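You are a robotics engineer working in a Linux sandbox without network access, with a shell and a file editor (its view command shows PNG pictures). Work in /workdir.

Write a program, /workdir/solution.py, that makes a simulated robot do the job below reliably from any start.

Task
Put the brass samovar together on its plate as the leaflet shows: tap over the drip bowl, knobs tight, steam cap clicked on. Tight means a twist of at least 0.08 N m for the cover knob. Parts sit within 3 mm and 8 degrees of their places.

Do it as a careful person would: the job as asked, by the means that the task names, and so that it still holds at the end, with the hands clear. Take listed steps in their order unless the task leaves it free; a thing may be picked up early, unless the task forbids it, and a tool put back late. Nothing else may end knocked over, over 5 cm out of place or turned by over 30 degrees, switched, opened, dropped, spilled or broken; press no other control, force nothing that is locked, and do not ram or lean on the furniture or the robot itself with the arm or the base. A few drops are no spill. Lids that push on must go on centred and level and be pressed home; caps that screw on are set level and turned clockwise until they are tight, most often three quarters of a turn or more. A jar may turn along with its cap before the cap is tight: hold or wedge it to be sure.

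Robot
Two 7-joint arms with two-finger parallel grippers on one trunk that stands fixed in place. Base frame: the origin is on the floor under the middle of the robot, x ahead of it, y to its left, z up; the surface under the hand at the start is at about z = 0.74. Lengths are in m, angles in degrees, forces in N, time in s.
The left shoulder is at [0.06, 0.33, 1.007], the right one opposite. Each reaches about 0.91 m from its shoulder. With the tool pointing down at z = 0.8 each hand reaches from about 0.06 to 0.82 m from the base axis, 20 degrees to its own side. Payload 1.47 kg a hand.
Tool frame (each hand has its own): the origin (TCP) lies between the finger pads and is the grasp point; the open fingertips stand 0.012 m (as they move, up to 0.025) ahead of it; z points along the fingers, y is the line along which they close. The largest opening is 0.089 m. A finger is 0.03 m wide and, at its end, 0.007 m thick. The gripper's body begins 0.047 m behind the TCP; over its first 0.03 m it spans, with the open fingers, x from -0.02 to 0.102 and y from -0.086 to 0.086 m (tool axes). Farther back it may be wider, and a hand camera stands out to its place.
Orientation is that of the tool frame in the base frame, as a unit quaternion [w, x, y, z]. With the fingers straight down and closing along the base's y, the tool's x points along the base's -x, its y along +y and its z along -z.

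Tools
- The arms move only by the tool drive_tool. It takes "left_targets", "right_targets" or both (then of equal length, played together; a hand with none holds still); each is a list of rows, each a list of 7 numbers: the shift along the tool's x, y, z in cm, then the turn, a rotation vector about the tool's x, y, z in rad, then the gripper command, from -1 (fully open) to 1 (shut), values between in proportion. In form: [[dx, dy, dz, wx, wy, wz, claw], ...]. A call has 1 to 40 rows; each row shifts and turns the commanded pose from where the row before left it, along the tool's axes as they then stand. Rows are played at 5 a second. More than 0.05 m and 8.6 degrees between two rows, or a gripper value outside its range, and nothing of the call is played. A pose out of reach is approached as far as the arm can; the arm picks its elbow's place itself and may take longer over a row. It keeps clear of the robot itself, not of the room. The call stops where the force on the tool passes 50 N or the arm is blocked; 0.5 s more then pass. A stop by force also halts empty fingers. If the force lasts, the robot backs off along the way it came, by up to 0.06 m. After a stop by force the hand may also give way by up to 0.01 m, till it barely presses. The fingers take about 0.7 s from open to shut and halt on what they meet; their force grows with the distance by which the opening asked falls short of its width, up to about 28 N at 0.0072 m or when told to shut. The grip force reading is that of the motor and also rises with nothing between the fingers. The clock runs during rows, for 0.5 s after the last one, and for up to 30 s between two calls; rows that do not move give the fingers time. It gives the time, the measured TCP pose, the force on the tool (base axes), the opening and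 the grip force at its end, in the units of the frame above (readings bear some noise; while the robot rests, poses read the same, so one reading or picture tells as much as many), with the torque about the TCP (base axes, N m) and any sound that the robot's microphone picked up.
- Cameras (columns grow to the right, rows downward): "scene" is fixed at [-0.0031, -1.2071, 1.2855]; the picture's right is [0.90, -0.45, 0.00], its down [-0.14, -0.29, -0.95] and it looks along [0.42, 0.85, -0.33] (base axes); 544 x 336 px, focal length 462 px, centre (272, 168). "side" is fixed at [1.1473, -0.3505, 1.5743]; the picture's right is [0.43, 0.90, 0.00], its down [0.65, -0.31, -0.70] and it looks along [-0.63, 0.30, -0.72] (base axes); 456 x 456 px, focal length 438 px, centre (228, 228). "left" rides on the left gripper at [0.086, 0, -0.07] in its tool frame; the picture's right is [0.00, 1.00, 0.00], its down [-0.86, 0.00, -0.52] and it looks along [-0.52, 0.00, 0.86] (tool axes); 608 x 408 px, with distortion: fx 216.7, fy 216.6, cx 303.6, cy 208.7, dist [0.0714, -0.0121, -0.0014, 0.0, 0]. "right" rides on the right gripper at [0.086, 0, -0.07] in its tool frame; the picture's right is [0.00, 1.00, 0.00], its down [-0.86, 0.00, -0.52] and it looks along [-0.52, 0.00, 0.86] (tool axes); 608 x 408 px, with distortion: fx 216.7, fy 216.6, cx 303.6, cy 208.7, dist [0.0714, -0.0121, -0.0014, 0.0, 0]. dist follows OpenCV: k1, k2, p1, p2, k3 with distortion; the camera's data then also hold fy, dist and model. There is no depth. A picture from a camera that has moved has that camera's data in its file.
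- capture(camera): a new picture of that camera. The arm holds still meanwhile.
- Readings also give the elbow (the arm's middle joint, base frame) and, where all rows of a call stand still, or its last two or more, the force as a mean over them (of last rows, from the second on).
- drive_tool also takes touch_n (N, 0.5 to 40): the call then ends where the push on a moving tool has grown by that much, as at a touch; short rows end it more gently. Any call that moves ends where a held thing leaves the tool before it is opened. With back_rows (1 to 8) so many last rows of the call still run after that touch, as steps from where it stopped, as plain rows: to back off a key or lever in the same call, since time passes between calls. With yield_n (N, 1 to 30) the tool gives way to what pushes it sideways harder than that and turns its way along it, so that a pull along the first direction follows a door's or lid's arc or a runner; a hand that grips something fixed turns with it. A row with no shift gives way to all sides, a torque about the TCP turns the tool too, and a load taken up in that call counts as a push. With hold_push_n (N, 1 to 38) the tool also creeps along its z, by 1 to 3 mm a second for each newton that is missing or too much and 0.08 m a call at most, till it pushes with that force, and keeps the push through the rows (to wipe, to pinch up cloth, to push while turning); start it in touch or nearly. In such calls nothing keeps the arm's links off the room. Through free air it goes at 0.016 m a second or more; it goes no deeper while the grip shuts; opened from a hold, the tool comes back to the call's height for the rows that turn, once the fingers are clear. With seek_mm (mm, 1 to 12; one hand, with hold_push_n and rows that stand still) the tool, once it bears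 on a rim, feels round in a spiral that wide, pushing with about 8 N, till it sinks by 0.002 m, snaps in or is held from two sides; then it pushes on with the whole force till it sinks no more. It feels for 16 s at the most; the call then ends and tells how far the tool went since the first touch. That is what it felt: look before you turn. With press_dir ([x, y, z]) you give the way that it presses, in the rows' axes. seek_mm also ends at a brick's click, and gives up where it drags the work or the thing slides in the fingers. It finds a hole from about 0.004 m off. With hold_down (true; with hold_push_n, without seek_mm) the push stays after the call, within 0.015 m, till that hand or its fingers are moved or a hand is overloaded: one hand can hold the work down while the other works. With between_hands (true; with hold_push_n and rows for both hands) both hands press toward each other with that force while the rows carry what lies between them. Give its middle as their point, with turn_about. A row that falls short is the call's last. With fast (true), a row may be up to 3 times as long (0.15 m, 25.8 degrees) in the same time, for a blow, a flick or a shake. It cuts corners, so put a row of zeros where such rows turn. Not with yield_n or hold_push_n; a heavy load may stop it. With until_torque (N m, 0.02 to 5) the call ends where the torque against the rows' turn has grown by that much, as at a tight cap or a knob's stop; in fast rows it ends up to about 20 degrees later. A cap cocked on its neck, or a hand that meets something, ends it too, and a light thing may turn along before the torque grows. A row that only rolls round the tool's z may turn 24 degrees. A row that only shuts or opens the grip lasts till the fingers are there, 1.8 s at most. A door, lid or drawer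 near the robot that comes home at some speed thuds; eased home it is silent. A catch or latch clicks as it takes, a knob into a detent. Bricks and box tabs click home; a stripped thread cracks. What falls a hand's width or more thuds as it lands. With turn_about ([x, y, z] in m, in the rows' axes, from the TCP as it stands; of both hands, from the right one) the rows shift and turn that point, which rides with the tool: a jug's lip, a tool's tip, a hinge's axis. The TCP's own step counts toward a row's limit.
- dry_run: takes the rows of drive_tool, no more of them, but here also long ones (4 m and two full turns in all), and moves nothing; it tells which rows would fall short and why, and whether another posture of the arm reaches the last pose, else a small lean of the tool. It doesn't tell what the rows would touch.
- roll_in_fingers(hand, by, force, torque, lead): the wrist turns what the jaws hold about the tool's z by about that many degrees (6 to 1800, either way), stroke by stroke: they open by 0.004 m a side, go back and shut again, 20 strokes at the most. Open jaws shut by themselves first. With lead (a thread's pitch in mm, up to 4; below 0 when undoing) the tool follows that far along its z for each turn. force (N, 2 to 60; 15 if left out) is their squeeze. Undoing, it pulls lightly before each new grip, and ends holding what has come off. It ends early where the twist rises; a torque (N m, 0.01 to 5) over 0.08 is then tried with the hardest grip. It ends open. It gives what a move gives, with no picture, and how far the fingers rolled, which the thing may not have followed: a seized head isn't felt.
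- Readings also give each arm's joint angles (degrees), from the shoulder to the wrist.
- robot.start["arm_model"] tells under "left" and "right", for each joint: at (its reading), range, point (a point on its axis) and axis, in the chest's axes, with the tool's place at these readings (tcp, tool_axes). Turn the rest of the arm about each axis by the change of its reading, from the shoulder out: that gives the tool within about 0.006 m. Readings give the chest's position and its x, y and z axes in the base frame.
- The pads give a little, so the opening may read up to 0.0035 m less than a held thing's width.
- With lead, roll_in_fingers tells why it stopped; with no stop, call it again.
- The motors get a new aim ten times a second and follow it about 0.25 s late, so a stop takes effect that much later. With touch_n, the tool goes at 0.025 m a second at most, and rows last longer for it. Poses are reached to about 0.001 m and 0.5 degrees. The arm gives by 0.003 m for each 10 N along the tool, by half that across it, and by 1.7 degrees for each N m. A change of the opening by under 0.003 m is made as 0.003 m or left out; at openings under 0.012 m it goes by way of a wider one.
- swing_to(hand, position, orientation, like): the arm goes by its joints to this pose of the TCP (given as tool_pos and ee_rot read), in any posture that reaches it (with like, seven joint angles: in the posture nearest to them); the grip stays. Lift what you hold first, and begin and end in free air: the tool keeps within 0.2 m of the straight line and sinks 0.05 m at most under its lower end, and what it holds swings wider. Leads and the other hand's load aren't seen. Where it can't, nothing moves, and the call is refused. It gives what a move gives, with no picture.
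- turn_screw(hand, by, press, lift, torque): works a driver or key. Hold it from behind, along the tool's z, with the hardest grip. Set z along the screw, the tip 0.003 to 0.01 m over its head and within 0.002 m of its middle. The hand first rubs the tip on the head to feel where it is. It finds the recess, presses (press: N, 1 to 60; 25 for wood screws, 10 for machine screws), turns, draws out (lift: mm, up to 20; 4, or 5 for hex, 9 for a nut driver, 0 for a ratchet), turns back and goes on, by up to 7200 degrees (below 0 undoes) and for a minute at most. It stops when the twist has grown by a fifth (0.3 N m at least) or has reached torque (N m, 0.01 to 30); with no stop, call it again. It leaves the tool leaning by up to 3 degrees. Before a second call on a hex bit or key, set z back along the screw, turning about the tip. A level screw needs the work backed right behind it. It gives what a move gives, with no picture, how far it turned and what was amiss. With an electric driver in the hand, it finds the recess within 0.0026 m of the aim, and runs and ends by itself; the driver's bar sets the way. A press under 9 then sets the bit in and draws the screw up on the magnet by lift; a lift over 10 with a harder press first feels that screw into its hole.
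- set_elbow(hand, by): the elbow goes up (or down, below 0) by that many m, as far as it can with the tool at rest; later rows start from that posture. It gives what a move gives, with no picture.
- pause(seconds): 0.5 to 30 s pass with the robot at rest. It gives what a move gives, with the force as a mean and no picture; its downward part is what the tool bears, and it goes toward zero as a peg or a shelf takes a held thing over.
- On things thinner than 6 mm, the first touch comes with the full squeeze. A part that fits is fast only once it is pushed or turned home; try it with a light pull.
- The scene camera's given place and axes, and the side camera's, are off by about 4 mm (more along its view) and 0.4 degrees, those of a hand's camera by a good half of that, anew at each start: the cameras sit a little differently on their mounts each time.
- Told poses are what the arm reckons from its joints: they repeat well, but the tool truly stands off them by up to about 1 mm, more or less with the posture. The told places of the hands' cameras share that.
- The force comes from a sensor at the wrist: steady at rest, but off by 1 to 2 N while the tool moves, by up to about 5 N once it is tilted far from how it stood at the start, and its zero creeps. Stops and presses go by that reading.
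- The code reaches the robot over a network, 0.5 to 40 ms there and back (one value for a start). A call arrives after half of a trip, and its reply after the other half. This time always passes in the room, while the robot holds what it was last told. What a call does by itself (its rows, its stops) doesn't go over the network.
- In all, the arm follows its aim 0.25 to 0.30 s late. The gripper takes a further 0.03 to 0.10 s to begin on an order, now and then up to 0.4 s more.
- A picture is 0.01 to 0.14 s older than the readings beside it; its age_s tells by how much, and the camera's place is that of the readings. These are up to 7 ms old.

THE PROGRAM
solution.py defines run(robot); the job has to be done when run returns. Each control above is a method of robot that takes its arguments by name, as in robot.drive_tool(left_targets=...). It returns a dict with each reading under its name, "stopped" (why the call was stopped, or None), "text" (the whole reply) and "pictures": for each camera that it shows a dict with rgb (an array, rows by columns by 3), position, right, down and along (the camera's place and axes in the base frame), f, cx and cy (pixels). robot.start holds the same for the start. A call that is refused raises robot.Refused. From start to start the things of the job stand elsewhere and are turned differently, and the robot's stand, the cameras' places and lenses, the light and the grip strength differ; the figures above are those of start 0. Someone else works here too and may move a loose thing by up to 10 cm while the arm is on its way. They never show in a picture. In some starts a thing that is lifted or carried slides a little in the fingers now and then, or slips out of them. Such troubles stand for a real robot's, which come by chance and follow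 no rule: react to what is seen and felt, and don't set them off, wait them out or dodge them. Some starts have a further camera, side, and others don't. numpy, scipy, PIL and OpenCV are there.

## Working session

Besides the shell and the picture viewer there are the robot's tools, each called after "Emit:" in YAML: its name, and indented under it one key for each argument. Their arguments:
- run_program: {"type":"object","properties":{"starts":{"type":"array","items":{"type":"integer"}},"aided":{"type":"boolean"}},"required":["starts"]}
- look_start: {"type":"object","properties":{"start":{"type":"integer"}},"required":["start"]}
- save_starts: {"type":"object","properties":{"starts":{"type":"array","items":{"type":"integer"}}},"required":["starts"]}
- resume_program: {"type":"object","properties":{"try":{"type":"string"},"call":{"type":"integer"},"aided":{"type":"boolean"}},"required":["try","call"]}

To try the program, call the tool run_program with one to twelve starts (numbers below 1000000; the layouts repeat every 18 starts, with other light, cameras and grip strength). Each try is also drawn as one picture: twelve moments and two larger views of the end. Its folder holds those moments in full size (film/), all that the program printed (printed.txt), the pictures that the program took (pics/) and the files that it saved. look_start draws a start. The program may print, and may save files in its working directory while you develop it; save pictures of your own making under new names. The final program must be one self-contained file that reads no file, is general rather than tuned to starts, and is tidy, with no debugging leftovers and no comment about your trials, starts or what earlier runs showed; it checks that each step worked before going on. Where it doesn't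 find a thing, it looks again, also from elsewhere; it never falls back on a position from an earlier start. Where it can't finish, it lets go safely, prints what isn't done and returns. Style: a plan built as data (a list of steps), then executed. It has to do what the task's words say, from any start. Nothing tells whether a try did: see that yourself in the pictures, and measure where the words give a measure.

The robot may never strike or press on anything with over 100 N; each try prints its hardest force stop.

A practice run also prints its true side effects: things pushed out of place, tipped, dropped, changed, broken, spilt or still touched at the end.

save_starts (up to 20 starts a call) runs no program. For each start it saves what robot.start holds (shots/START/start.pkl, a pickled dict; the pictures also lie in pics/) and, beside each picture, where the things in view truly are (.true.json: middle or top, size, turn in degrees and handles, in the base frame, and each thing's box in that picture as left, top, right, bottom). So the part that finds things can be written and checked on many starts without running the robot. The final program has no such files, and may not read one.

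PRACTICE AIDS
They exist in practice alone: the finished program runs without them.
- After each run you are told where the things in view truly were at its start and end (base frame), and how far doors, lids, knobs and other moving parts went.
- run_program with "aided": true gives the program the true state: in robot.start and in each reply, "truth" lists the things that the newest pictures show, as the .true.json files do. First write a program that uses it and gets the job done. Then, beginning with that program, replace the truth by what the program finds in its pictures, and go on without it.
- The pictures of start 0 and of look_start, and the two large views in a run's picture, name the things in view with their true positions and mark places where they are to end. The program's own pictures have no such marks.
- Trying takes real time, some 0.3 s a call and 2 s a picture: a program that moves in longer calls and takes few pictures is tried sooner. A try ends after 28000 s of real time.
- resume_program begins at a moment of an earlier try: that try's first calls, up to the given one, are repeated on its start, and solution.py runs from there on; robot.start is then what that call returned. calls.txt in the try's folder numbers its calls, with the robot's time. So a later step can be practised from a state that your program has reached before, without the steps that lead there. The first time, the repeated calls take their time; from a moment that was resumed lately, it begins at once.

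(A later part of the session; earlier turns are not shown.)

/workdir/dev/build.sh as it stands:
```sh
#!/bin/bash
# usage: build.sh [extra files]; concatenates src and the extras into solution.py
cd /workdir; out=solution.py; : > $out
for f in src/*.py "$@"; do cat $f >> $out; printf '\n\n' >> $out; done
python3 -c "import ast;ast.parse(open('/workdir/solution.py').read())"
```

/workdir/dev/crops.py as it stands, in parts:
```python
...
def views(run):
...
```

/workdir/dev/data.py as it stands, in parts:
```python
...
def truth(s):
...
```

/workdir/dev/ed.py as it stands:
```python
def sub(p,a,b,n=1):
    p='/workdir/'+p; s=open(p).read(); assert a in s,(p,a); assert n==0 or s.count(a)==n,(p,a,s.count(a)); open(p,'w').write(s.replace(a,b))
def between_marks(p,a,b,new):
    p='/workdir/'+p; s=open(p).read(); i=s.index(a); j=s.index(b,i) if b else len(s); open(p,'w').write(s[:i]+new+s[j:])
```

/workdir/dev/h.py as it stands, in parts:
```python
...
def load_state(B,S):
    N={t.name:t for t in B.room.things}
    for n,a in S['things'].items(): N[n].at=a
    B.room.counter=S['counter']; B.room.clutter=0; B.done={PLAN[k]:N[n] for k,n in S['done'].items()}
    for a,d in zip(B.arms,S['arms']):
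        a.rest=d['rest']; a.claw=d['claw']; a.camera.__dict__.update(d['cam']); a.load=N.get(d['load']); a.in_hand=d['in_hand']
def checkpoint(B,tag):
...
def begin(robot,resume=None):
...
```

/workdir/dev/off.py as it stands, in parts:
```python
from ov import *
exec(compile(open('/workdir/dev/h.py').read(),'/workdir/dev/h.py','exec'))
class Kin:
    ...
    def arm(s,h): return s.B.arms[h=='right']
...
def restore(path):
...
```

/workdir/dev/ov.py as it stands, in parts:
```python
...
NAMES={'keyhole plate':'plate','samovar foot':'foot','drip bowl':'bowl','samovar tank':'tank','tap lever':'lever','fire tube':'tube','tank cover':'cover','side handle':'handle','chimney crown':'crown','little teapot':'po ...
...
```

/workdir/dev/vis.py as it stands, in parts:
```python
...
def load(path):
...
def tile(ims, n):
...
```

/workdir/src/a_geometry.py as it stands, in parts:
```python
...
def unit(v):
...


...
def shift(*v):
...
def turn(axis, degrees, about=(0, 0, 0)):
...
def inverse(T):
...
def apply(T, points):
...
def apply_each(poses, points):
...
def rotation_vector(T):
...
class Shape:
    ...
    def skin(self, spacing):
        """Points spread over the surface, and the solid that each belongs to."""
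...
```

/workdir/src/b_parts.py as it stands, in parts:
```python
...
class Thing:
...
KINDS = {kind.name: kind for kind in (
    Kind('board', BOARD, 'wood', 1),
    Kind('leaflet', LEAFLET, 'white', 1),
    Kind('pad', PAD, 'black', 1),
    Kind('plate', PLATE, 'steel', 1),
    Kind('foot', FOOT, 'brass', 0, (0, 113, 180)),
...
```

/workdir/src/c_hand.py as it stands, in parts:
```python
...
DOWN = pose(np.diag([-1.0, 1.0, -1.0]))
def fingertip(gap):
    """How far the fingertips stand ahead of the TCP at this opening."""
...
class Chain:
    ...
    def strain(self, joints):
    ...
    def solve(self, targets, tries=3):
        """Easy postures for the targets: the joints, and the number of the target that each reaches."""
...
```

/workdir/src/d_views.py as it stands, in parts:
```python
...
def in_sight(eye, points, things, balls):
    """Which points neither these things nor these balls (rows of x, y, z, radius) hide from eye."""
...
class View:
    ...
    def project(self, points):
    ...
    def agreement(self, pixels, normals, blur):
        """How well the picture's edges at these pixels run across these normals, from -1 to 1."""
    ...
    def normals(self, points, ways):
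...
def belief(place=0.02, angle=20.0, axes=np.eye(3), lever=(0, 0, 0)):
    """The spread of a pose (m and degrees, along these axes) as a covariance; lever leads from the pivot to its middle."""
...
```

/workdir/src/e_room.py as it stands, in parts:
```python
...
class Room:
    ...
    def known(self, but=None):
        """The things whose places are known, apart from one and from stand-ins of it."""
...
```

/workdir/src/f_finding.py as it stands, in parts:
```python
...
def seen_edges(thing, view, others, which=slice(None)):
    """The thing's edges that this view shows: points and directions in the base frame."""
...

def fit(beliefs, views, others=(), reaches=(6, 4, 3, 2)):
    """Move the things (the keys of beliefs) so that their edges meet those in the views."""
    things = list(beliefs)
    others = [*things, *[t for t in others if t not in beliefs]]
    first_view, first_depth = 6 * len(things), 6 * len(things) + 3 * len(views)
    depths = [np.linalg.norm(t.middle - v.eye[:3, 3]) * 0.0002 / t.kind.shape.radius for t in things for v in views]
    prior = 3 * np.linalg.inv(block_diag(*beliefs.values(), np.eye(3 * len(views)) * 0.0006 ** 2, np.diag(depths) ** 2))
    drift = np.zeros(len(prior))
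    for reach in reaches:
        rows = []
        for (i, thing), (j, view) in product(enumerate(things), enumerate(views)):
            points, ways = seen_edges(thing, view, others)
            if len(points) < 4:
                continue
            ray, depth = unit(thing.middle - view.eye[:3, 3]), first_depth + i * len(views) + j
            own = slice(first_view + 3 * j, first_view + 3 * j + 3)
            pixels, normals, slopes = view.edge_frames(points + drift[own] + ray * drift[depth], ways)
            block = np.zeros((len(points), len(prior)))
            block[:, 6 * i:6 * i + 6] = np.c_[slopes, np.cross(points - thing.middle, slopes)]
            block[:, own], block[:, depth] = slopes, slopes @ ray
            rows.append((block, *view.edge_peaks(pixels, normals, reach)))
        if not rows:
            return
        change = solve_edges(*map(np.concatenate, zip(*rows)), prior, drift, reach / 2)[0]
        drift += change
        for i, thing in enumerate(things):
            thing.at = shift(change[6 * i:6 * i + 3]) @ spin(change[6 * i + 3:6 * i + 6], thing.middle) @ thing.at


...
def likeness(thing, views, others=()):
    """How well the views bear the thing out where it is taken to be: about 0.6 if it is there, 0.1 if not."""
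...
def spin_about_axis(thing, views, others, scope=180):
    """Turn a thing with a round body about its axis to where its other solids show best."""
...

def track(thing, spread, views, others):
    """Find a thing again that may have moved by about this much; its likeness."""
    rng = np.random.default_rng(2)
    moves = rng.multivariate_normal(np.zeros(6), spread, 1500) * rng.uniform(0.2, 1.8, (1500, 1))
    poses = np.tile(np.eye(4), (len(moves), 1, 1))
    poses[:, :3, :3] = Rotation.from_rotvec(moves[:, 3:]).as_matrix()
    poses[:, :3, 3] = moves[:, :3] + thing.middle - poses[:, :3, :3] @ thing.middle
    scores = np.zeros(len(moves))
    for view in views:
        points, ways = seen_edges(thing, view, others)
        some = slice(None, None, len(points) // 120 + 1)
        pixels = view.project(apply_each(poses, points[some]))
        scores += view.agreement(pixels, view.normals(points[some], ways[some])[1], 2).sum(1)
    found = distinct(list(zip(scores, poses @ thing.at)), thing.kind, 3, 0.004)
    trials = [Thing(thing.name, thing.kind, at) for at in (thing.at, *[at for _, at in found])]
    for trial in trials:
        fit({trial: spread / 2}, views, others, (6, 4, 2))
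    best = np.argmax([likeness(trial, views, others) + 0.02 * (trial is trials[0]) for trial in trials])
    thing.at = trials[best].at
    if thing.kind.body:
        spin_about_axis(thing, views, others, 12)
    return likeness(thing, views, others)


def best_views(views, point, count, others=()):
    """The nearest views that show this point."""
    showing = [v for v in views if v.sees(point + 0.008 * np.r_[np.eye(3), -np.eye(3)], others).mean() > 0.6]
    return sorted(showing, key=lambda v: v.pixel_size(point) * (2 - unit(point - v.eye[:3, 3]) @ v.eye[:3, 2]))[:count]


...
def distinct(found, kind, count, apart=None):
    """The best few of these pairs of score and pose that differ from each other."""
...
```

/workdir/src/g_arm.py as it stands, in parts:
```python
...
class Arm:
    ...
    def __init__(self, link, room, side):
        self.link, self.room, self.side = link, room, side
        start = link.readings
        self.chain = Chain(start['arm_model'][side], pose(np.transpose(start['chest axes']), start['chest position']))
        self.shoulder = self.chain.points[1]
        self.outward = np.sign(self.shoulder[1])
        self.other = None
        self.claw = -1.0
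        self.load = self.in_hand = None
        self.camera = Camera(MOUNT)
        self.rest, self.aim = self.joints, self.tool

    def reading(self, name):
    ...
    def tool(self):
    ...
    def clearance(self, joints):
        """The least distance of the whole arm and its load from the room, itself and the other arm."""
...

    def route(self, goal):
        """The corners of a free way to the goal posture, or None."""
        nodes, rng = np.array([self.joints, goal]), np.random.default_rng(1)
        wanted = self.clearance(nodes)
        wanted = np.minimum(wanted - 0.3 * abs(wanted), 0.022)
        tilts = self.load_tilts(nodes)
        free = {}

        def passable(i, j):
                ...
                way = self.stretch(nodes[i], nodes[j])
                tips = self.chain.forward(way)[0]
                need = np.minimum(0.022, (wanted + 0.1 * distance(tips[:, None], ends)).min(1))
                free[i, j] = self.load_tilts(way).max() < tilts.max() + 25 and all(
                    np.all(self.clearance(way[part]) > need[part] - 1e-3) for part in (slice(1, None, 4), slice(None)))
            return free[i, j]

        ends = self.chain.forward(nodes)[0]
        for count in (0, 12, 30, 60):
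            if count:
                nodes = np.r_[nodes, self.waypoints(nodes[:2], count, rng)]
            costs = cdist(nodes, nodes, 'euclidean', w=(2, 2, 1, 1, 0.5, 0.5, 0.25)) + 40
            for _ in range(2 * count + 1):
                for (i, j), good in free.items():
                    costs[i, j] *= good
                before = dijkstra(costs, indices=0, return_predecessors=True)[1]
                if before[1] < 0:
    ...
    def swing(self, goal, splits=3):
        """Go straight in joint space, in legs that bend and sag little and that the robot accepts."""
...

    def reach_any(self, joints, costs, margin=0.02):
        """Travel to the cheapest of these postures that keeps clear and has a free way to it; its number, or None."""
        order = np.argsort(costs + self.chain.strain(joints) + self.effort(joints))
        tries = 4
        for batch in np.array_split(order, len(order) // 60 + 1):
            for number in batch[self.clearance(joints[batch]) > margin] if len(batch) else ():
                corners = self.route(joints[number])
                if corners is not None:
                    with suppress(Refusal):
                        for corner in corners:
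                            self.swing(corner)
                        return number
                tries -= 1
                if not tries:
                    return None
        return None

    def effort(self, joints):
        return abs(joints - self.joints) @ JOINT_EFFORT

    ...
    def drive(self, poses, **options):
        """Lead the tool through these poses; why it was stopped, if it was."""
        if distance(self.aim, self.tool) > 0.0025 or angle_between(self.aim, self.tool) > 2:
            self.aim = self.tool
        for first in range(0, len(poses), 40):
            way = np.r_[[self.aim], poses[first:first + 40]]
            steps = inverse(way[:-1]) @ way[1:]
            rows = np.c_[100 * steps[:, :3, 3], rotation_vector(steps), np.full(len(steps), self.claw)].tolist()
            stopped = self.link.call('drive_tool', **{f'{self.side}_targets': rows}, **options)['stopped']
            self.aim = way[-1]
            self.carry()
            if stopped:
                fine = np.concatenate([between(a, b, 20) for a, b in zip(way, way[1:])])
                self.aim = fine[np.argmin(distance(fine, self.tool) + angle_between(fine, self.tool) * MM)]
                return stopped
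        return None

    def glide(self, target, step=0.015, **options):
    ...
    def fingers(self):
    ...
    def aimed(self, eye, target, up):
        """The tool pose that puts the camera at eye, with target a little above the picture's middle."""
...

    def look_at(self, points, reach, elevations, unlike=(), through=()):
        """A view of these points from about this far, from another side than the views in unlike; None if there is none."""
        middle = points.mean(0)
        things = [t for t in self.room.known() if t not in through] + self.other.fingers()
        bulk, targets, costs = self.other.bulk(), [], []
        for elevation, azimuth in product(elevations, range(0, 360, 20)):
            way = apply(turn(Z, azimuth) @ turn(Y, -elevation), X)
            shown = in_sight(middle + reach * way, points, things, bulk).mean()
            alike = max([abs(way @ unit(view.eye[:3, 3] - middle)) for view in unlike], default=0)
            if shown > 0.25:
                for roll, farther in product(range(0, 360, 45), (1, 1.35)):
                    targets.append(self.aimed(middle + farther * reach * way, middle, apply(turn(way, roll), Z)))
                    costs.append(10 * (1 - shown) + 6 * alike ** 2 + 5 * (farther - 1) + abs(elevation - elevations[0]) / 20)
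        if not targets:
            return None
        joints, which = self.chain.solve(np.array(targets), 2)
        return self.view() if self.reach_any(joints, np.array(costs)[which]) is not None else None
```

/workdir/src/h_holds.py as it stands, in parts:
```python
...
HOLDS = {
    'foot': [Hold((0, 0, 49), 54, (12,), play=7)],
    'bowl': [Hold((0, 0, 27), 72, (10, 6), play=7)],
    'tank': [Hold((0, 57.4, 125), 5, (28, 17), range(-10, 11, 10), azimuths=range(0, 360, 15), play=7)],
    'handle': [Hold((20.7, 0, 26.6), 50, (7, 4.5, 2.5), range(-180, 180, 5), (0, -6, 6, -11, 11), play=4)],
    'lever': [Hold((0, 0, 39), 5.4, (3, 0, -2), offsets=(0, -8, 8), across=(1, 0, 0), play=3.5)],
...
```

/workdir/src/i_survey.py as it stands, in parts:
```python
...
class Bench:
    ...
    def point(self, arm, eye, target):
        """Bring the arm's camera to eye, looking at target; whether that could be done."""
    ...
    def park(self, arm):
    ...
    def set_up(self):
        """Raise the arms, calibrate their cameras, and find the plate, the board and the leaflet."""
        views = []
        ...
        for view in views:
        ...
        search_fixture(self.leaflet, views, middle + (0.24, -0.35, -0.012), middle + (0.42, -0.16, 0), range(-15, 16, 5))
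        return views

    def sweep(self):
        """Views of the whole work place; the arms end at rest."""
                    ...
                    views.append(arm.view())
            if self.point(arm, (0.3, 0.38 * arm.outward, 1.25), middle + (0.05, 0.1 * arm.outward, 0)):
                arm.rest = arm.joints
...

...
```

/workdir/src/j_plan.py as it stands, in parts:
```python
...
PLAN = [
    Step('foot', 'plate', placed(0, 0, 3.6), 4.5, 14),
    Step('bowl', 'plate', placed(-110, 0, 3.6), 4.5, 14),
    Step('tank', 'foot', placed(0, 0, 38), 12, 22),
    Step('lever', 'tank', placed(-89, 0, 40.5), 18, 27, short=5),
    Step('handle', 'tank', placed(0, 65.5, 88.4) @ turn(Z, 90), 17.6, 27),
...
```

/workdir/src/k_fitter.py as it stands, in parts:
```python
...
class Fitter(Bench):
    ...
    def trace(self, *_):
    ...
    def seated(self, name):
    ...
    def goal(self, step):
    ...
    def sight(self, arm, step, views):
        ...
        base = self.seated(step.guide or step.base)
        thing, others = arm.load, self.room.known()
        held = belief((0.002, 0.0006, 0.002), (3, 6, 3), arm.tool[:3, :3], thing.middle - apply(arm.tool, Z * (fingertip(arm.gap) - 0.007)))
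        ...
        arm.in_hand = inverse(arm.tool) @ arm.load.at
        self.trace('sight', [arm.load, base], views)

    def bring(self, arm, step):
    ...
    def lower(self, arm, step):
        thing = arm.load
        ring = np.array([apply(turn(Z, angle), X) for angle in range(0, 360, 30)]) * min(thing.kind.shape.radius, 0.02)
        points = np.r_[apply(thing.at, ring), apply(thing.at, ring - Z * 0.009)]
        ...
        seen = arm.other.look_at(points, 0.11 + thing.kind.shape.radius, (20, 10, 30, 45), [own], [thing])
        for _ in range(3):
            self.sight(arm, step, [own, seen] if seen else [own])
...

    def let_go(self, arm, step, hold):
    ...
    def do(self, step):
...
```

View /workdir/v/a.png

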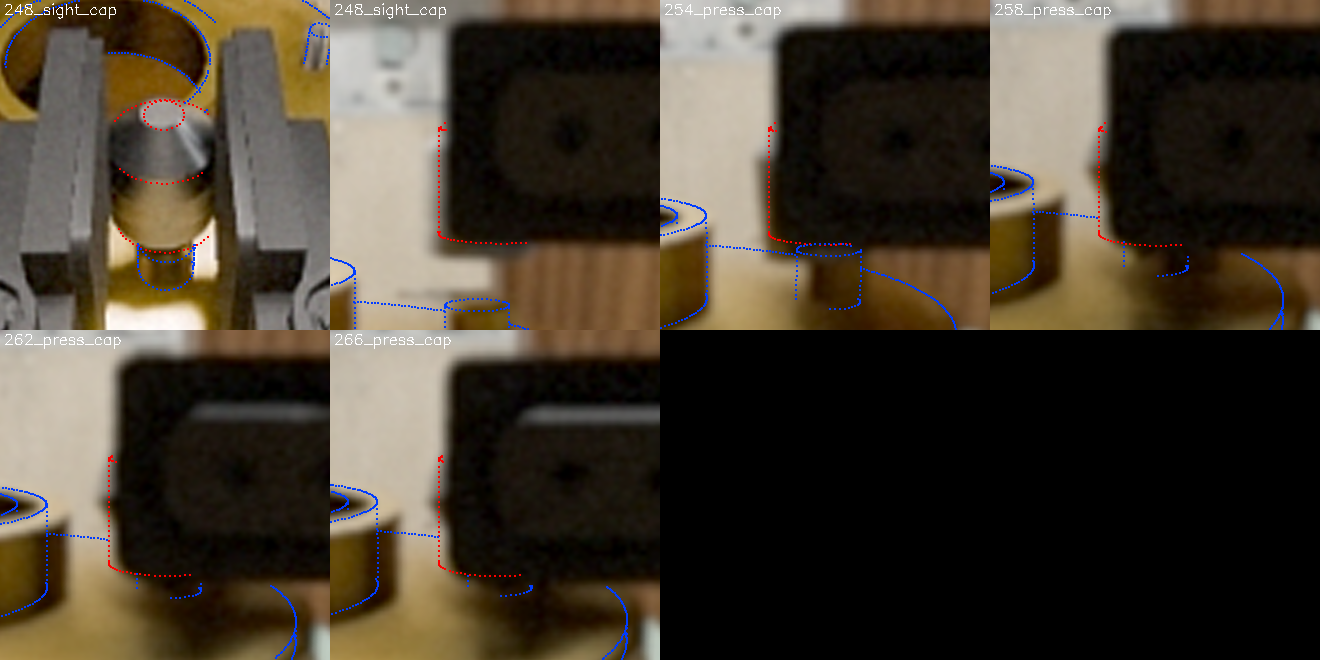

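View /workdir/runs/015_start8/film.png

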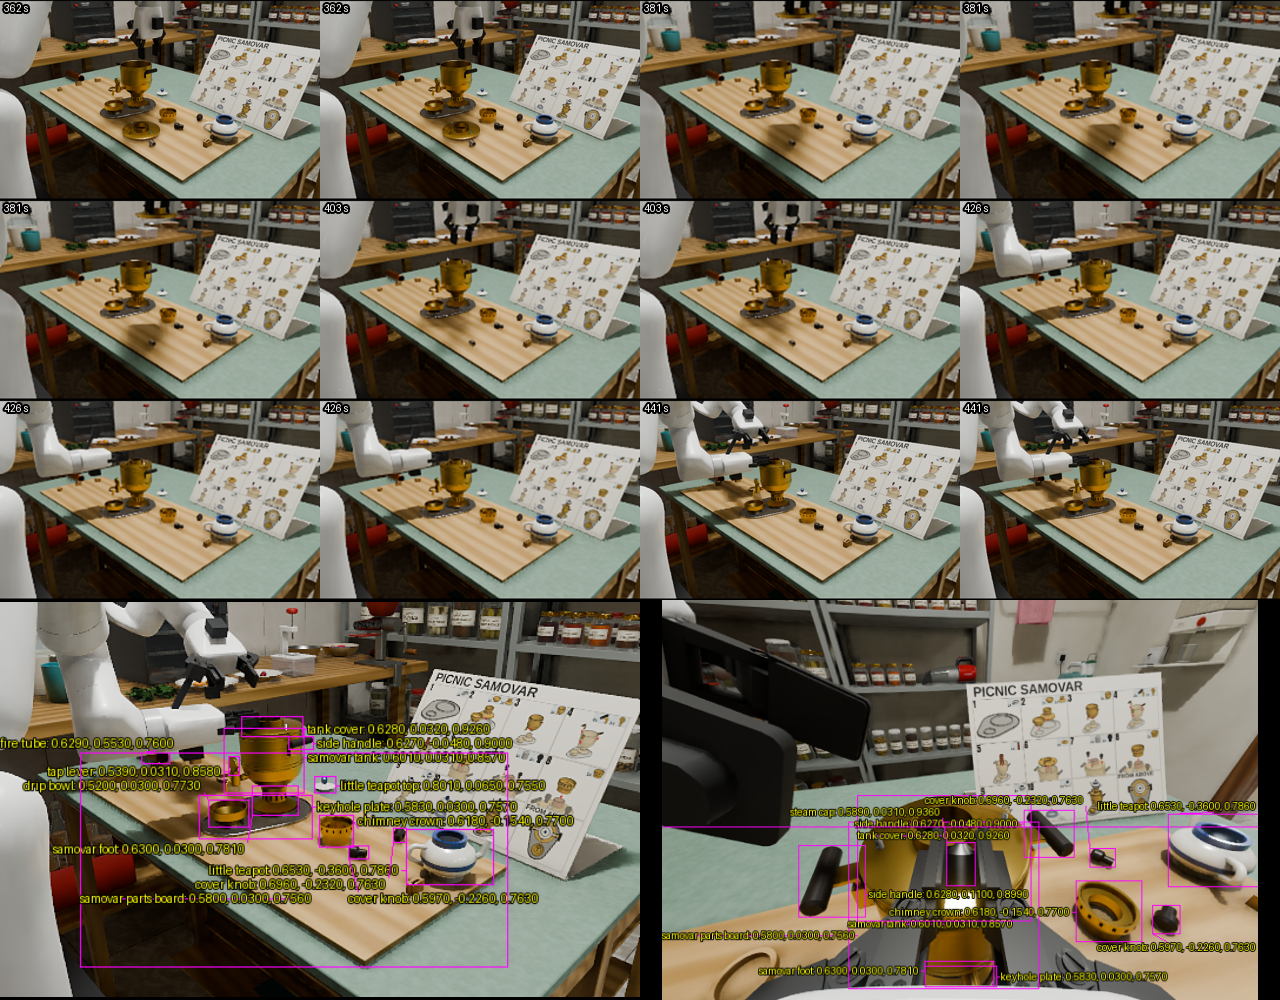

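```bash
cd /workdir/dev; python3 - <<'E'
from ed import *
sub('src/f_finding.py','''def fit(beliefs, views, others=(), reaches=(6, 4, 3, 2)):
    """Move the things (the keys of beliefs) so that their edges meet those in the views."""''','''def fit(beliefs, views, others=(), reaches=(6, 4, 3, 2), expected=None):
    """Move the things (the keys of beliefs) so that their edges meet those in the views.
    expected: the pose about which the first one's belief is spread, if not its present one."""''')
sub('src/f_finding.py','''    drift = np.zeros(len(prior))
''','''    drift = np.zeros(len(prior))
    if expected is not None:
        first = things[0]
        drift[:6] = *first.middle - apply(expected, first.kind.shape.middle), *rotation_vector(first.at @ inverse(expected))
''')
between_marks('src/f_finding.py','def track(','def best_views','''def track(thing, spread, views, others):
    """Find a thing again that may have moved by about this much; its likeness."""
    rng, expected = np.random.default_rng(2), thing.at
    draws = rng.normal(0, 1, (1500, 6)) * rng.uniform(0.2, 1.8, (1500, 1))
    moves = draws @ np.linalg.cholesky(spread).T
    poses = np.tile(np.eye(4), (len(moves), 1, 1))
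    poses[:, :3, :3] = Rotation.from_rotvec(moves[:, 3:]).as_matrix()
    poses[:, :3, 3] = moves[:, :3] + thing.middle - poses[:, :3, :3] @ thing.middle
    scores = np.zeros(len(moves))
    for view in views:
        points, ways = seen_edges(thing, view, others)
        some = slice(None, None, len(points) // 120 + 1)
        pixels = view.project(apply_each(poses, points[some]))
        scores += view.agreement(pixels, view.normals(points[some], ways[some])[1], 2).sum(1)
    found = distinct(list(zip(scores, poses @ expected)), thing.kind, 3, 0.004)
    trials = [Thing(thing.name, thing.kind, at) for at in (expected, *[at for _, at in found])]
    for trial in trials:
        fit({trial: spread}, views, others, (6, 4, 2), expected)
    thing.at = max(trials, key=lambda trial: likeness(trial, views, others) + 0.03 * (trial is trials[0])).at
    if thing.kind.body:
        spin_about_axis(thing, views, others, 12)
    return likeness(thing, views, others)


''')
between_marks('src/g_arm.py','    def look_at(self',None,'''    def look_at(self, points, reach, elevations, unlike=(), through=()):
        """A view of these points from about this far, from another side than the views in unlike; None if there is none."""
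        middle = points.mean(0)
        things = [t for t in self.room.known() if t not in through] + self.other.fingers()
        bulk, targets, costs = self.other.bulk(), [], []
        for elevation, azimuth in product(elevations, range(0, 360, 20)):
            way = apply(turn(Z, azimuth) @ turn(Y, -elevation), X)
            shown = in_sight(middle + reach * way, points, things, bulk).mean()
            alike = max([abs(way @ unit(view.eye[:3, 3] - middle)) for view in unlike], default=0)
            if shown > 0.25 and alike < 0.88:
                for roll, farther in product(range(0, 360, 60), (1, 1.35, 1.8)):
                    targets.append(self.aimed(middle + farther * reach * way, middle, apply(turn(way, roll), Z)))
                    costs.append(10 * (1 - shown) + 6 * alike ** 2 + 4 * (farther - 1) + abs(elevation - elevations[0]) / 25)
        best = np.argsort(costs)[:700]
        if not len(best):
            return None
        joints, which = self.chain.solve(np.array(targets)[best], 2)
        return self.view() if self.reach_any(joints, np.array(costs)[best][which]) is not None else None
''')
between_marks('src/g_arm.py','    def reach_any(self','    def effort','''    def reach_any(self, joints, costs, margin=0.025):
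        """Travel to the cheapest of these postures that keeps clear and has a free way to it; its number, or None."""
        order = np.argsort(costs + self.chain.strain(joints) + self.effort(joints))
        failed = []
        for batch in np.array_split(order, len(order) // 60 + 1):
            for number in batch[self.clearance(joints[batch]) > margin] if len(batch) else ():
                if any(abs(joints[number] - other).max() < 25 for other in failed):
                    continue
                corners = self.route(joints[number], (0, 12, 40) if len(joints) > 5 else (0, 12, 30, 60, 90))
                if corners is not None:
                    with suppress(Refusal):
                        for corner in corners:
                            self.swing(corner)
                        return number
                failed.append(joints[number])
                if len(failed) == 6:
                    return None
        return None

''')
sub('src/g_arm.py','def route(self, goal):','def route(self, goal, counts):')
sub('src/g_arm.py','for count in (0, 12, 30, 60):','for count in counts:')
between_marks('src/k_fitter.py',"        thing, others = arm.load","        self.trace('sight'","""        thing, others, expected = arm.load, self.room.known(), arm.load.at
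        lever = thing.middle - apply(arm.tool, Z * (fingertip(arm.gap) - 0.007))
        firm, slid = (belief(place, angle, arm.tool[:3, :3], lever)
                      for place, angle in ((0.0004, (1.5, 1.5, 2)), ((0.003, 0.0006, 0.003), (3, 8, 3))))
        moved = Thing(thing.name, thing.kind, expected)
        fit({thing: firm}, views, others)
        likes = likeness(thing, views, others), track(moved, slid, views, others)
        print('like', np.round(likes, 2))
        if likes[1] > likes[0] + 0.03:
            thing.at, firm = moved.at, slid
        if base.kind.body:
            spin_about_axis(base, views, others, 4)
        stands = belief(0.0002, 0.02) if base is self.plate else belief((0.0015, 0.0015, 0.0005), (0.3, 0.3, 2))
        fit({thing: firm, base: stands}, views, others, (5, 3, 2, 2), expected)
        arm.in_hand = inverse(arm.tool) @ thing.at
""")
between_marks('src/k_fitter.py',"        ring = np.array","        for _ in range(3):","""        skin = thing.kind.skin[thing.kind.skin[:, 2] < 0.02]
        points = apply(thing.at, skin[::len(skin) // 30 + 1])
        own = arm.view()
        seen = arm.other.look_at(points, 0.11 + thing.kind.shape.radius, (20, 8, 35, 50, 65), [own], [thing])
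""")
between_marks('src/i_survey.py',"            if self.point(arm, (0.3, 0.38","        return views\n\n    def bounds","""            tools = np.array([shift(0.3, 0.36 * arm.outward, 1.14) @ turn(Z, yaw * arm.outward) @ DOWN for yaw in range(0, 180, 30)])
            joints = arm.chain.solve(tools, 5)[0]
            if arm.reach_any(joints, 3 * arm.chain.strain(joints)) is not None:
                arm.rest = arm.joints
""")
E
cat > tmp.py <<'E'
from off import *
np.set_printoptions(suppress=True,linewidth=150)
B=restore('014_start8/state_241.pkl')
for a in B.arms:
    tools = np.array([shift(0.3, 0.36 * a.outward, 1.14) @ turn(Z, yaw * a.outward) @ DOWN for yaw in range(0, 360, 30)])
    j,w=a.chain.solve(tools,2)
    for k in range(0,len(j),2): print(a.side,w[k]*30,j[k].round(),a.chain.strain(j[k]).round(2),a.clearance(j[k:k+1]))
for t in truth(8): print(t['name'],t['size'], ((KINDS[NAMES[t['name']]].shape.high-KINDS[NAMES[t['name']]].shape.low)*1000).round(1) if t['name'] in NAMES else '')
E
python3 tmp.py | awk '!s[$0]++'
```

```text
left 0 [-27. -44.  11. 124.   7. 100. 162.] 1.41 [0.04]
left 60 [ -11.  -43.    2.  124.    2.   99. -129.] 0.78 [0.04]
left 90 [ -13.  -43.    3.  124.    2.   99. -100.] 0.74 [0.04]
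left 120 [-13. -43.   3. 124.   2.  99. -70.] 0.71 [0.04]
left 150 [-13. -43.   3. 124.   2.  99. -41.] 0.69 [0.04]
left 180 [-14. -43.   4. 124.   3.  99. -11.] 0.69 [0.04]
left 210 [-14. -43.   4. 124.   3.  99.  19.] 0.69 [0.04]
left 240 [-15. -43.   4. 124.   3.  99.  49.] 0.7 [0.04]
left 270 [-15. -43.   4. 124.   3.  99.  79.] 0.73 [0.04]
left 300 [-15. -43.   4. 124.   3.  99. 108.] 0.77 [0.04]
left 330 [-16. -43.   5. 124.   3.  99. 138.] 0.81 [0.04]
right 0 [-27. -44.  11. 124.   7. 100. 162.] 1.41 [0.04]
right 60 [ -11.  -43.    2.  124.    2.   99. -129.] 0.78 [0.04]
right 90 [ -13.  -43.    3.  124.    2.   99. -100.] 0.74 [0.04]
right 120 [-13. -43.   3. 124.   2.  99. -70.] 0.71 [0.04]
right 150 [-13. -43.   3. 124.   2.  99. -41.] 0.69 [0.04]
right 180 [-14. -43.   4. 124.   3.  99. -11.] 0.69 [0.04]
right 210 [-14. -43.   4. 124.   3.  99.  19.] 0.69 [0.04]
right 240 [-15. -43.   4. 124.   3.  99.  49.] 0.7 [0.04]
right 270 [-15. -43.   4. 124.   3.  99.  79.] 0.73 [0.04]
right 300 [-15. -43.   4. 124.   3.  99. 108.] 0.77 [0.04]
right 330 [-16. -43.   5. 124.   3.  99. 138.] 0.81 [0.04]
keyhole plate [0.164, 0.235, 0.01] [235.  161.8   7.7]
samovar foot [0.09, 0.09, 0.05] [90. 90. 50.]
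drip bowl [0.072, 0.072, 0.034] [72. 72. 34.]
samovar tank [0.142, 0.176, 0.125] [175.9 142.  125. ]
tap lever [0.03, 0.016, 0.05] [16.  29.8 50. ]
fire tube [0.04, 0.04, 0.14] [ 40.  40. 140.]
tank cover [0.122, 0.122, 0.023] [122. 122.  23.]
side handle [0.03, 0.05, 0.034] [29.  50.  33.2]
chimney crown [0.06, 0.06, 0.036] [60. 60. 36.]
little teapot [0.135, 0.084, 0.068] [ 82.6 134.2  68. ]
little teapot top [0.048, 0.048, 0.031] [48. 48. 31.]
cover knob [0.021, 0.021, 0.03] [21. 21. 30.]
steam cap [0.017, 0.017, 0.021] [17. 17. 21.]
samovar parts board [0.88, 0.34, 0.032] [340. 880.  31.]
```

```bash
cd /workdir/dev; python3 - <<'E'
from ed import *
between_marks('src/i_survey.py',"            tools = np.array([shift(0.3","        return views\n\n    def bounds","            self.park(arm)\n")
sub('src/g_arm.py',"        self.rest, self.aim = self.joints, self.tool\n","""        self.aim = self.tool
        self.rest = min(self.chain.solve((shift(0.28, 0.36 * self.outward, 1.14) @ turn(X, 180))[None], 8)[0], key=self.chain.strain)
""")
sub('dev/h.py',"a.rest=d['rest']; ","")
E
cd ..; cat > dev/x1.py <<'E'
RESUME='014_start8/state_241.pkl'
def run(robot):
    B=begin(robot,RESUME); a=B.arms[1]; st=PLAN[8]
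    try:
        B.bring(a,st); checkpoint(B,'brought'); B.park=lambda arm:None; B.lower(a,st); checkpoint(B,'down')
        for k in range(12):
            a.glide(shift(0,0,-.001)@a.aim); print(k,(a.load.at-B.goal(st))[:3,3].round(4),a.reading('wrist_force'),a.reading('moment'),[l for l in B.link.readings['text'].split('\n') if not l.startswith(('left','right','chest','clock'))])
            if k%3==2: B.trace('press',[a.load,B.seated('cover')],[a.other.view()])
            if a.reading('wrist_force')[2]>18: break
    except Exception: traceback.print_exc(file=sys.stdout)
    checkpoint(B,'end')
E
dev/build.sh dev/h.py dev/x1.py
```

```text
(no output)
```

Emit:
resume_program:
  try: "014_start8"
  call: 241
  aided: true

```text
start 8: the program ran to its end; ended at 440 s after 20 calls; force stops 0; side effects: picnic cover is still touched; picnic vent is still touched; picture: runs/016_start8/film.png
truly, at the start (base frame, m): keyhole plate middle [0.583, 0.03, 0.757], turned -90.0 degrees; samovar foot middle [0.463, 0.181, 0.777], turned 75.0 degrees; drip bowl middle [0.47, 0.305, 0.769], turned -90.0 degrees; samovar tank middle [0.73, 0.242, 0.814], turned -36.0 degrees; tap lever middle [0.636, 0.436, 0.777], turned 100.0 degrees; fire tube middle [0.629, 0.553, 0.76], turned 0.0 degrees; tank cover middle [0.495, -0.155, 0.763], turned -90.0 degrees; side handle middle [0.484, 0.458, 0.757], turned 22.0 degrees; side handle middle [0.475, -0.386, 0.757], turned 62.0 degrees; chimney crown middle [0.618, -0.154, 0.77], turned 149.0 degrees; little teapot middle [0.653, -0.36, 0.786], turned 143.0 degrees; little teapot top middle [0.801, 0.065, 0.755], turned -108.0 degrees; cover knob middle [0.698, -0.235, 0.762], turned 144.0 degrees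; cover knob middle [0.594, -0.227, 0.762], turned 15.0 degrees; steam cap middle [0.463, -0.24, 0.76], turned -2.0 degrees; samovar parts board middle [0.58, 0.03, 0.756], turned -90.0 degrees
truly, at the end (base frame, m): keyhole plate middle [0.583, 0.03, 0.757], turned -90.0 degrees; samovar foot middle [0.63, 0.03, 0.781], turned 61.0 degrees; drip bowl middle [0.52, 0.03, 0.773], turned -27.0 degrees; samovar tank middle [0.602, 0.031, 0.857], turned -90.0 degrees; tap lever middle [0.541, 0.031, 0.86], turned 90.0 degrees; fire tube middle [0.629, 0.553, 0.76], turned 0.0 degrees; tank cover middle [0.631, 0.032, 0.925], turned -90.0 degrees; side handle middle [0.63, 0.11, 0.899], turned 90.0 degrees; side handle middle [0.63, -0.048, 0.899], turned -90.0 degrees; chimney crown middle [0.618, -0.154, 0.77], turned 149.0 degrees; little teapot middle [0.653, -0.36, 0.786], turned 143.0 degrees; little teapot top middle [0.801, 0.065, 0.755], turned -108.0 degrees; cover knob middle [0.696, -0.232, 0.763], turned 118.0 degrees; cover knob middle [0.597, -0.226, 0.763], turned 27.0 degrees; steam cap middle [0.587, 0.032, 0.934], turned 180.0 degrees; samovar parts board middle [0.58, 0.03, 0.756], turned -90.0 degrees
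== brought at call 244 clock 423.5 real 22
like [0.63 0.59]
     sight cap 1 true-mine [-0.9 -0.7 -0.3] tilt 1/0.6 yaw 268.0/165.1
     sight cover 1 true-mine [ 0.  -0.2 -0.9] tilt 0/0.3 yaw 0.0/0.4
off [4.000e-04 5.433e-01] [-0.0002  0.0004 -0.0002]
down True [0.0002 0.     0.0023] [-0.3 -1.2  0.7]
== down at call 250 clock 433.7 real 40
0 [0.0003 0.     0.0023] [-0.6 -1.3  2.2] [-0.04 -0.02  0.19] []
1 [0.0003 0.0001 0.0022] [-1.  -1.6  3.7] [-0.07 -0.1   0.19] []
2 [0.0004 0.0002 0.0021] [-1.4 -1.9  5.2] [-0.08 -0.1   0.17] []
     press cap 1 true-mine [-1.  -1.2 -0.3] tilt 1/0.7 yaw 268.0/164.9
     press cover 1 true-mine [ 0.  -0.2 -0.9] tilt 0/0.3 yaw 0.0/0.4
3 [0.0003 0.0002 0.0019] [-1.7 -1.2  9.7] [-0.1  -0.21  0.17] []
4 [0.0002 0.0003 0.0008] [-2.6 -2.6 14.3] [-0.25 -0.35  0.14] ['heard: snap']
5 [ 0.0009 -0.0003 -0.0026] [-3.  -2.2 15.7] [-0.19 -0.3   0.08] []
     press cap 1 true-mine [-1.5  0.3  2.5] tilt 0/0.4 yaw 270.0/164.9
     press cover 1 true-mine [ 0.  -0.2 -0.9] tilt 0/0.3 yaw 0.0/0.4
6 [ 0.0007 -0.0002 -0.0028] [-2.  -1.8 16.7] [-0.19 -0.3   0.1 ] []
7 [ 0.0011 -0.0002 -0.003 ] [-3.9 -3.  19.1] [-0.24 -0.25  0.12] []
== end at call 260 clock 439.8 real 66
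```

```bash
cd /workdir; grep -n snap runs/016_start8/log.txt | cut -c1-260; cat > dev/x1.py <<'E'
RESUME='016_start8/state_260.pkl'
def extra(B): return [l for l in B.link.readings['text'].split('\n') if not l.startswith(('left','right','chest','clock'))]
def run(robot):
    B=begin(robot,RESUME); a=B.arms[1]; st=PLAN[8]
    try:
        a.glide(shift(0,0,.003)@a.aim); B.let_go(a,st,HOLDS['cap'][0]); B.done[st].at=B.goal(st)
        def finish(a,st,hold):
            checkpoint(B,'down')
            for k in range(4):
                a.glide(shift(0,0,-.001)@a.aim); print(k,(a.load.at-B.goal(st))[:3,3].round(4),a.reading('wrist_force'),a.reading('moment'),extra(B))
                if a.reading('wrist_force')[2]>4: break
            checkpoint(B,'pressed'); B.let_go(a,st,hold)
        B.screw=finish
        checkpoint(B,'knob'); B.do(PLAN[9])
    except Exception: traceback.print_exc(file=sys.stdout)
    checkpoint(B,'end')
E
dev/build.sh dev/h.py dev/x1.py
```

```text
19:256 t437.4 r56 drive_tool right 1x[-0.45, 0.03, -0.02, 0.0, -0.01, -0.0] c1.00  [0.5661, 0.0378, 0.9432] F [-2.6, -2.6, 14.3] M [-0.25, -0.35, 0.14] gap 0.0167 28.2  {'heard': 'snap'}
```

Emit:
resume_program:
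  try: "016_start8"
  call: 260
  aided: true

```text
start 8: the program ran to its end; ended at 440 s after 3 calls; force stops 0; side effects: picnic cover is still touched; picture: runs/017_start8/film.png
truly, at the start (base frame, m): keyhole plate middle [0.583, 0.03, 0.757], turned -90.0 degrees; samovar foot middle [0.463, 0.181, 0.777], turned 75.0 degrees; drip bowl middle [0.47, 0.305, 0.769], turned -90.0 degrees; samovar tank middle [0.73, 0.242, 0.814], turned -36.0 degrees; tap lever middle [0.636, 0.436, 0.777], turned 100.0 degrees; fire tube middle [0.629, 0.553, 0.76], turned 0.0 degrees; tank cover middle [0.495, -0.155, 0.763], turned -90.0 degrees; side handle middle [0.484, 0.458, 0.757], turned 22.0 degrees; side handle middle [0.475, -0.386, 0.757], turned 62.0 degrees; chimney crown middle [0.618, -0.154, 0.77], turned 149.0 degrees; little teapot middle [0.653, -0.36, 0.786], turned 143.0 degrees; little teapot top middle [0.801, 0.065, 0.755], turned -108.0 degrees; cover knob middle [0.698, -0.235, 0.762], turned 144.0 degrees; cover knob middle [0.594, -0.227, 0.762], turned 15.0 degrees; steam cap middle [0.463, -0.24, 0.76], turned -2.0 degrees; samovar parts board middle [0.58, 0.03, 0.756], turned -90.0 degrees
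truly, at the end (base frame, m): keyhole plate middle [0.583, 0.03, 0.757], turned -90.0 degrees; samovar foot middle [0.63, 0.03, 0.781], turned 61.0 degrees; drip bowl middle [0.52, 0.03, 0.773], turned -27.0 degrees; samovar tank middle [0.576, 0.038, 0.85], turned -92.0 degrees; tap lever middle [0.52, 0.037, 0.823], turned 87.0 degrees; fire tube middle [0.629, 0.553, 0.76], turned 0.0 degrees; tank cover middle [0.57, 0.05, 0.923], turned -92.0 degrees; side handle middle [0.584, 0.124, 0.888], turned 86.0 degrees; side handle middle [0.577, -0.032, 0.91], turned -94.0 degrees; chimney crown middle [0.618, -0.154, 0.77], turned 149.0 degrees; little teapot middle [0.653, -0.36, 0.786], turned 143.0 degrees; little teapot top middle [0.801, 0.065, 0.755], turned -108.0 degrees; cover knob middle [0.696, -0.232, 0.763], turned 118.0 degrees; cover knob middle [0.597, -0.226, 0.763], turned 27.0 degrees; steam cap middle [0.527, 0.049, 0.91], turned -178.0 degrees; samovar parts board middle [0.58, 0.03, 0.756], turned -90.0 degrees
Traceback (most recent call last):
  File "solution.py", line 1894, in run
    a.glide(shift(0,0,.003)@a.aim); B.let_go(a,st,HOLDS['cap'][0]); B.done[st].at=B.goal(st)
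                                    ~~~~~~~~^^^^^^^^^^^^^^^^^^^^^^
  File "solution.py", line 1773, in let_go
    arm.move(arm.aim @ shift(0, 0, -BACK))
    ~~~~~~~~^^^^^^^^^^^^^^^^^^^^^^^^^^^^^^
  File "solution.py", line 1370, in move
    raise Setback(f'the {self.side} hand did not get where it was sent')
<run_path>.Setback: the right hand did not get where it was sent
== end at call 263 clock 439.5 real 16
```

```bash
cd /workdir; ls; wc -l src/*.py dev/*.py; ls runs | tail -20; tail -30 runs/017_start8/log.txt
```

```text
dev
pics
runs
shots
show_true.py
solution.py
src
start0
v
   297 src/a_geometry.py
   152 src/b_parts.py
   128 src/c_hand.py
   216 src/d_views.py
    78 src/e_room.py
   262 src/f_finding.py
   278 src/g_arm.py
   130 src/h_holds.py
    66 src/i_survey.py
    31 src/j_plan.py
   153 src/k_fitter.py
    40 dev/ba.py
    45 dev/base0.py
    29 dev/c1.py
    30 dev/crops.py
    20 dev/d1.py
    29 dev/d2.py
    27 dev/d3.py
    23 dev/d4.py
    11 dev/d5.py
    50 dev/data.py
    27 dev/e1.py
    32 dev/e2.py
    53 dev/e3.py
    13 dev/e4.py
    27 dev/e5.py
     7 dev/e6.py
     4 dev/ed.py
    25 dev/fing0.py
    50 dev/fing1.py
    73 dev/h.py
    18 dev/k2.py
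     9 dev/k3.py
    19 dev/kin1.py
    11 dev/lib.py
    29 dev/off.py
    39 dev/ov.py
    19 dev/p1.py
   141 dev/pm.py
     4 dev/s1.py
    10 dev/show.py
     6 dev/t1.py
    11 dev/t2.py
     7 dev/t3.py
    22 dev/t4.py
    12 dev/t5.py
    14 dev/t6.py
     8 dev/tmp.py
    28 dev/vis.py
    14 dev/why.py
    16 dev/x1.py
    11 dev/x2.py
  2854 total
007_start5
008_start10
008_start11
008_start15
008_start16
008_start3
008_start4
008_start6
008_start7
008_start8
008_start9
009_start8
010_start8
011_start8
012_start8
013_start8
014_start8
015_start8
016_start8
017_start8
261 t436.3 r4 drive_tool right 1x[0.3, -0.0, 0.0, 0.0, -0.0, -0.0] c1.00  [0.5671, 0.0375, 0.9395] F [-1.7, -1.2, 14.0] M [-0.18, -0.34, 0.16] gap 0.0167 27.4  
262 t438.0 r10 drive_tool right 1x[0.0, 0.0, 0.0, 0.0, 0.0, 0.0] c0.44  [0.5671, 0.0375, 0.9396] F [-0.2, -0.8, 0.4] M [-0.04, -0.04, 0.16] gap 0.0248 0.1  
263 t439.5 r16 drive_tool right 4x[0.29, -0.01, -5.01, -0.0, 0.0, 0.0] c0.44  [0.5164, 0.0499, 0.9339] F [-1.3, -0.8, -0.6] M [-0.05, -0.06, 0.2] gap 0.0248 0.7  
== end
```

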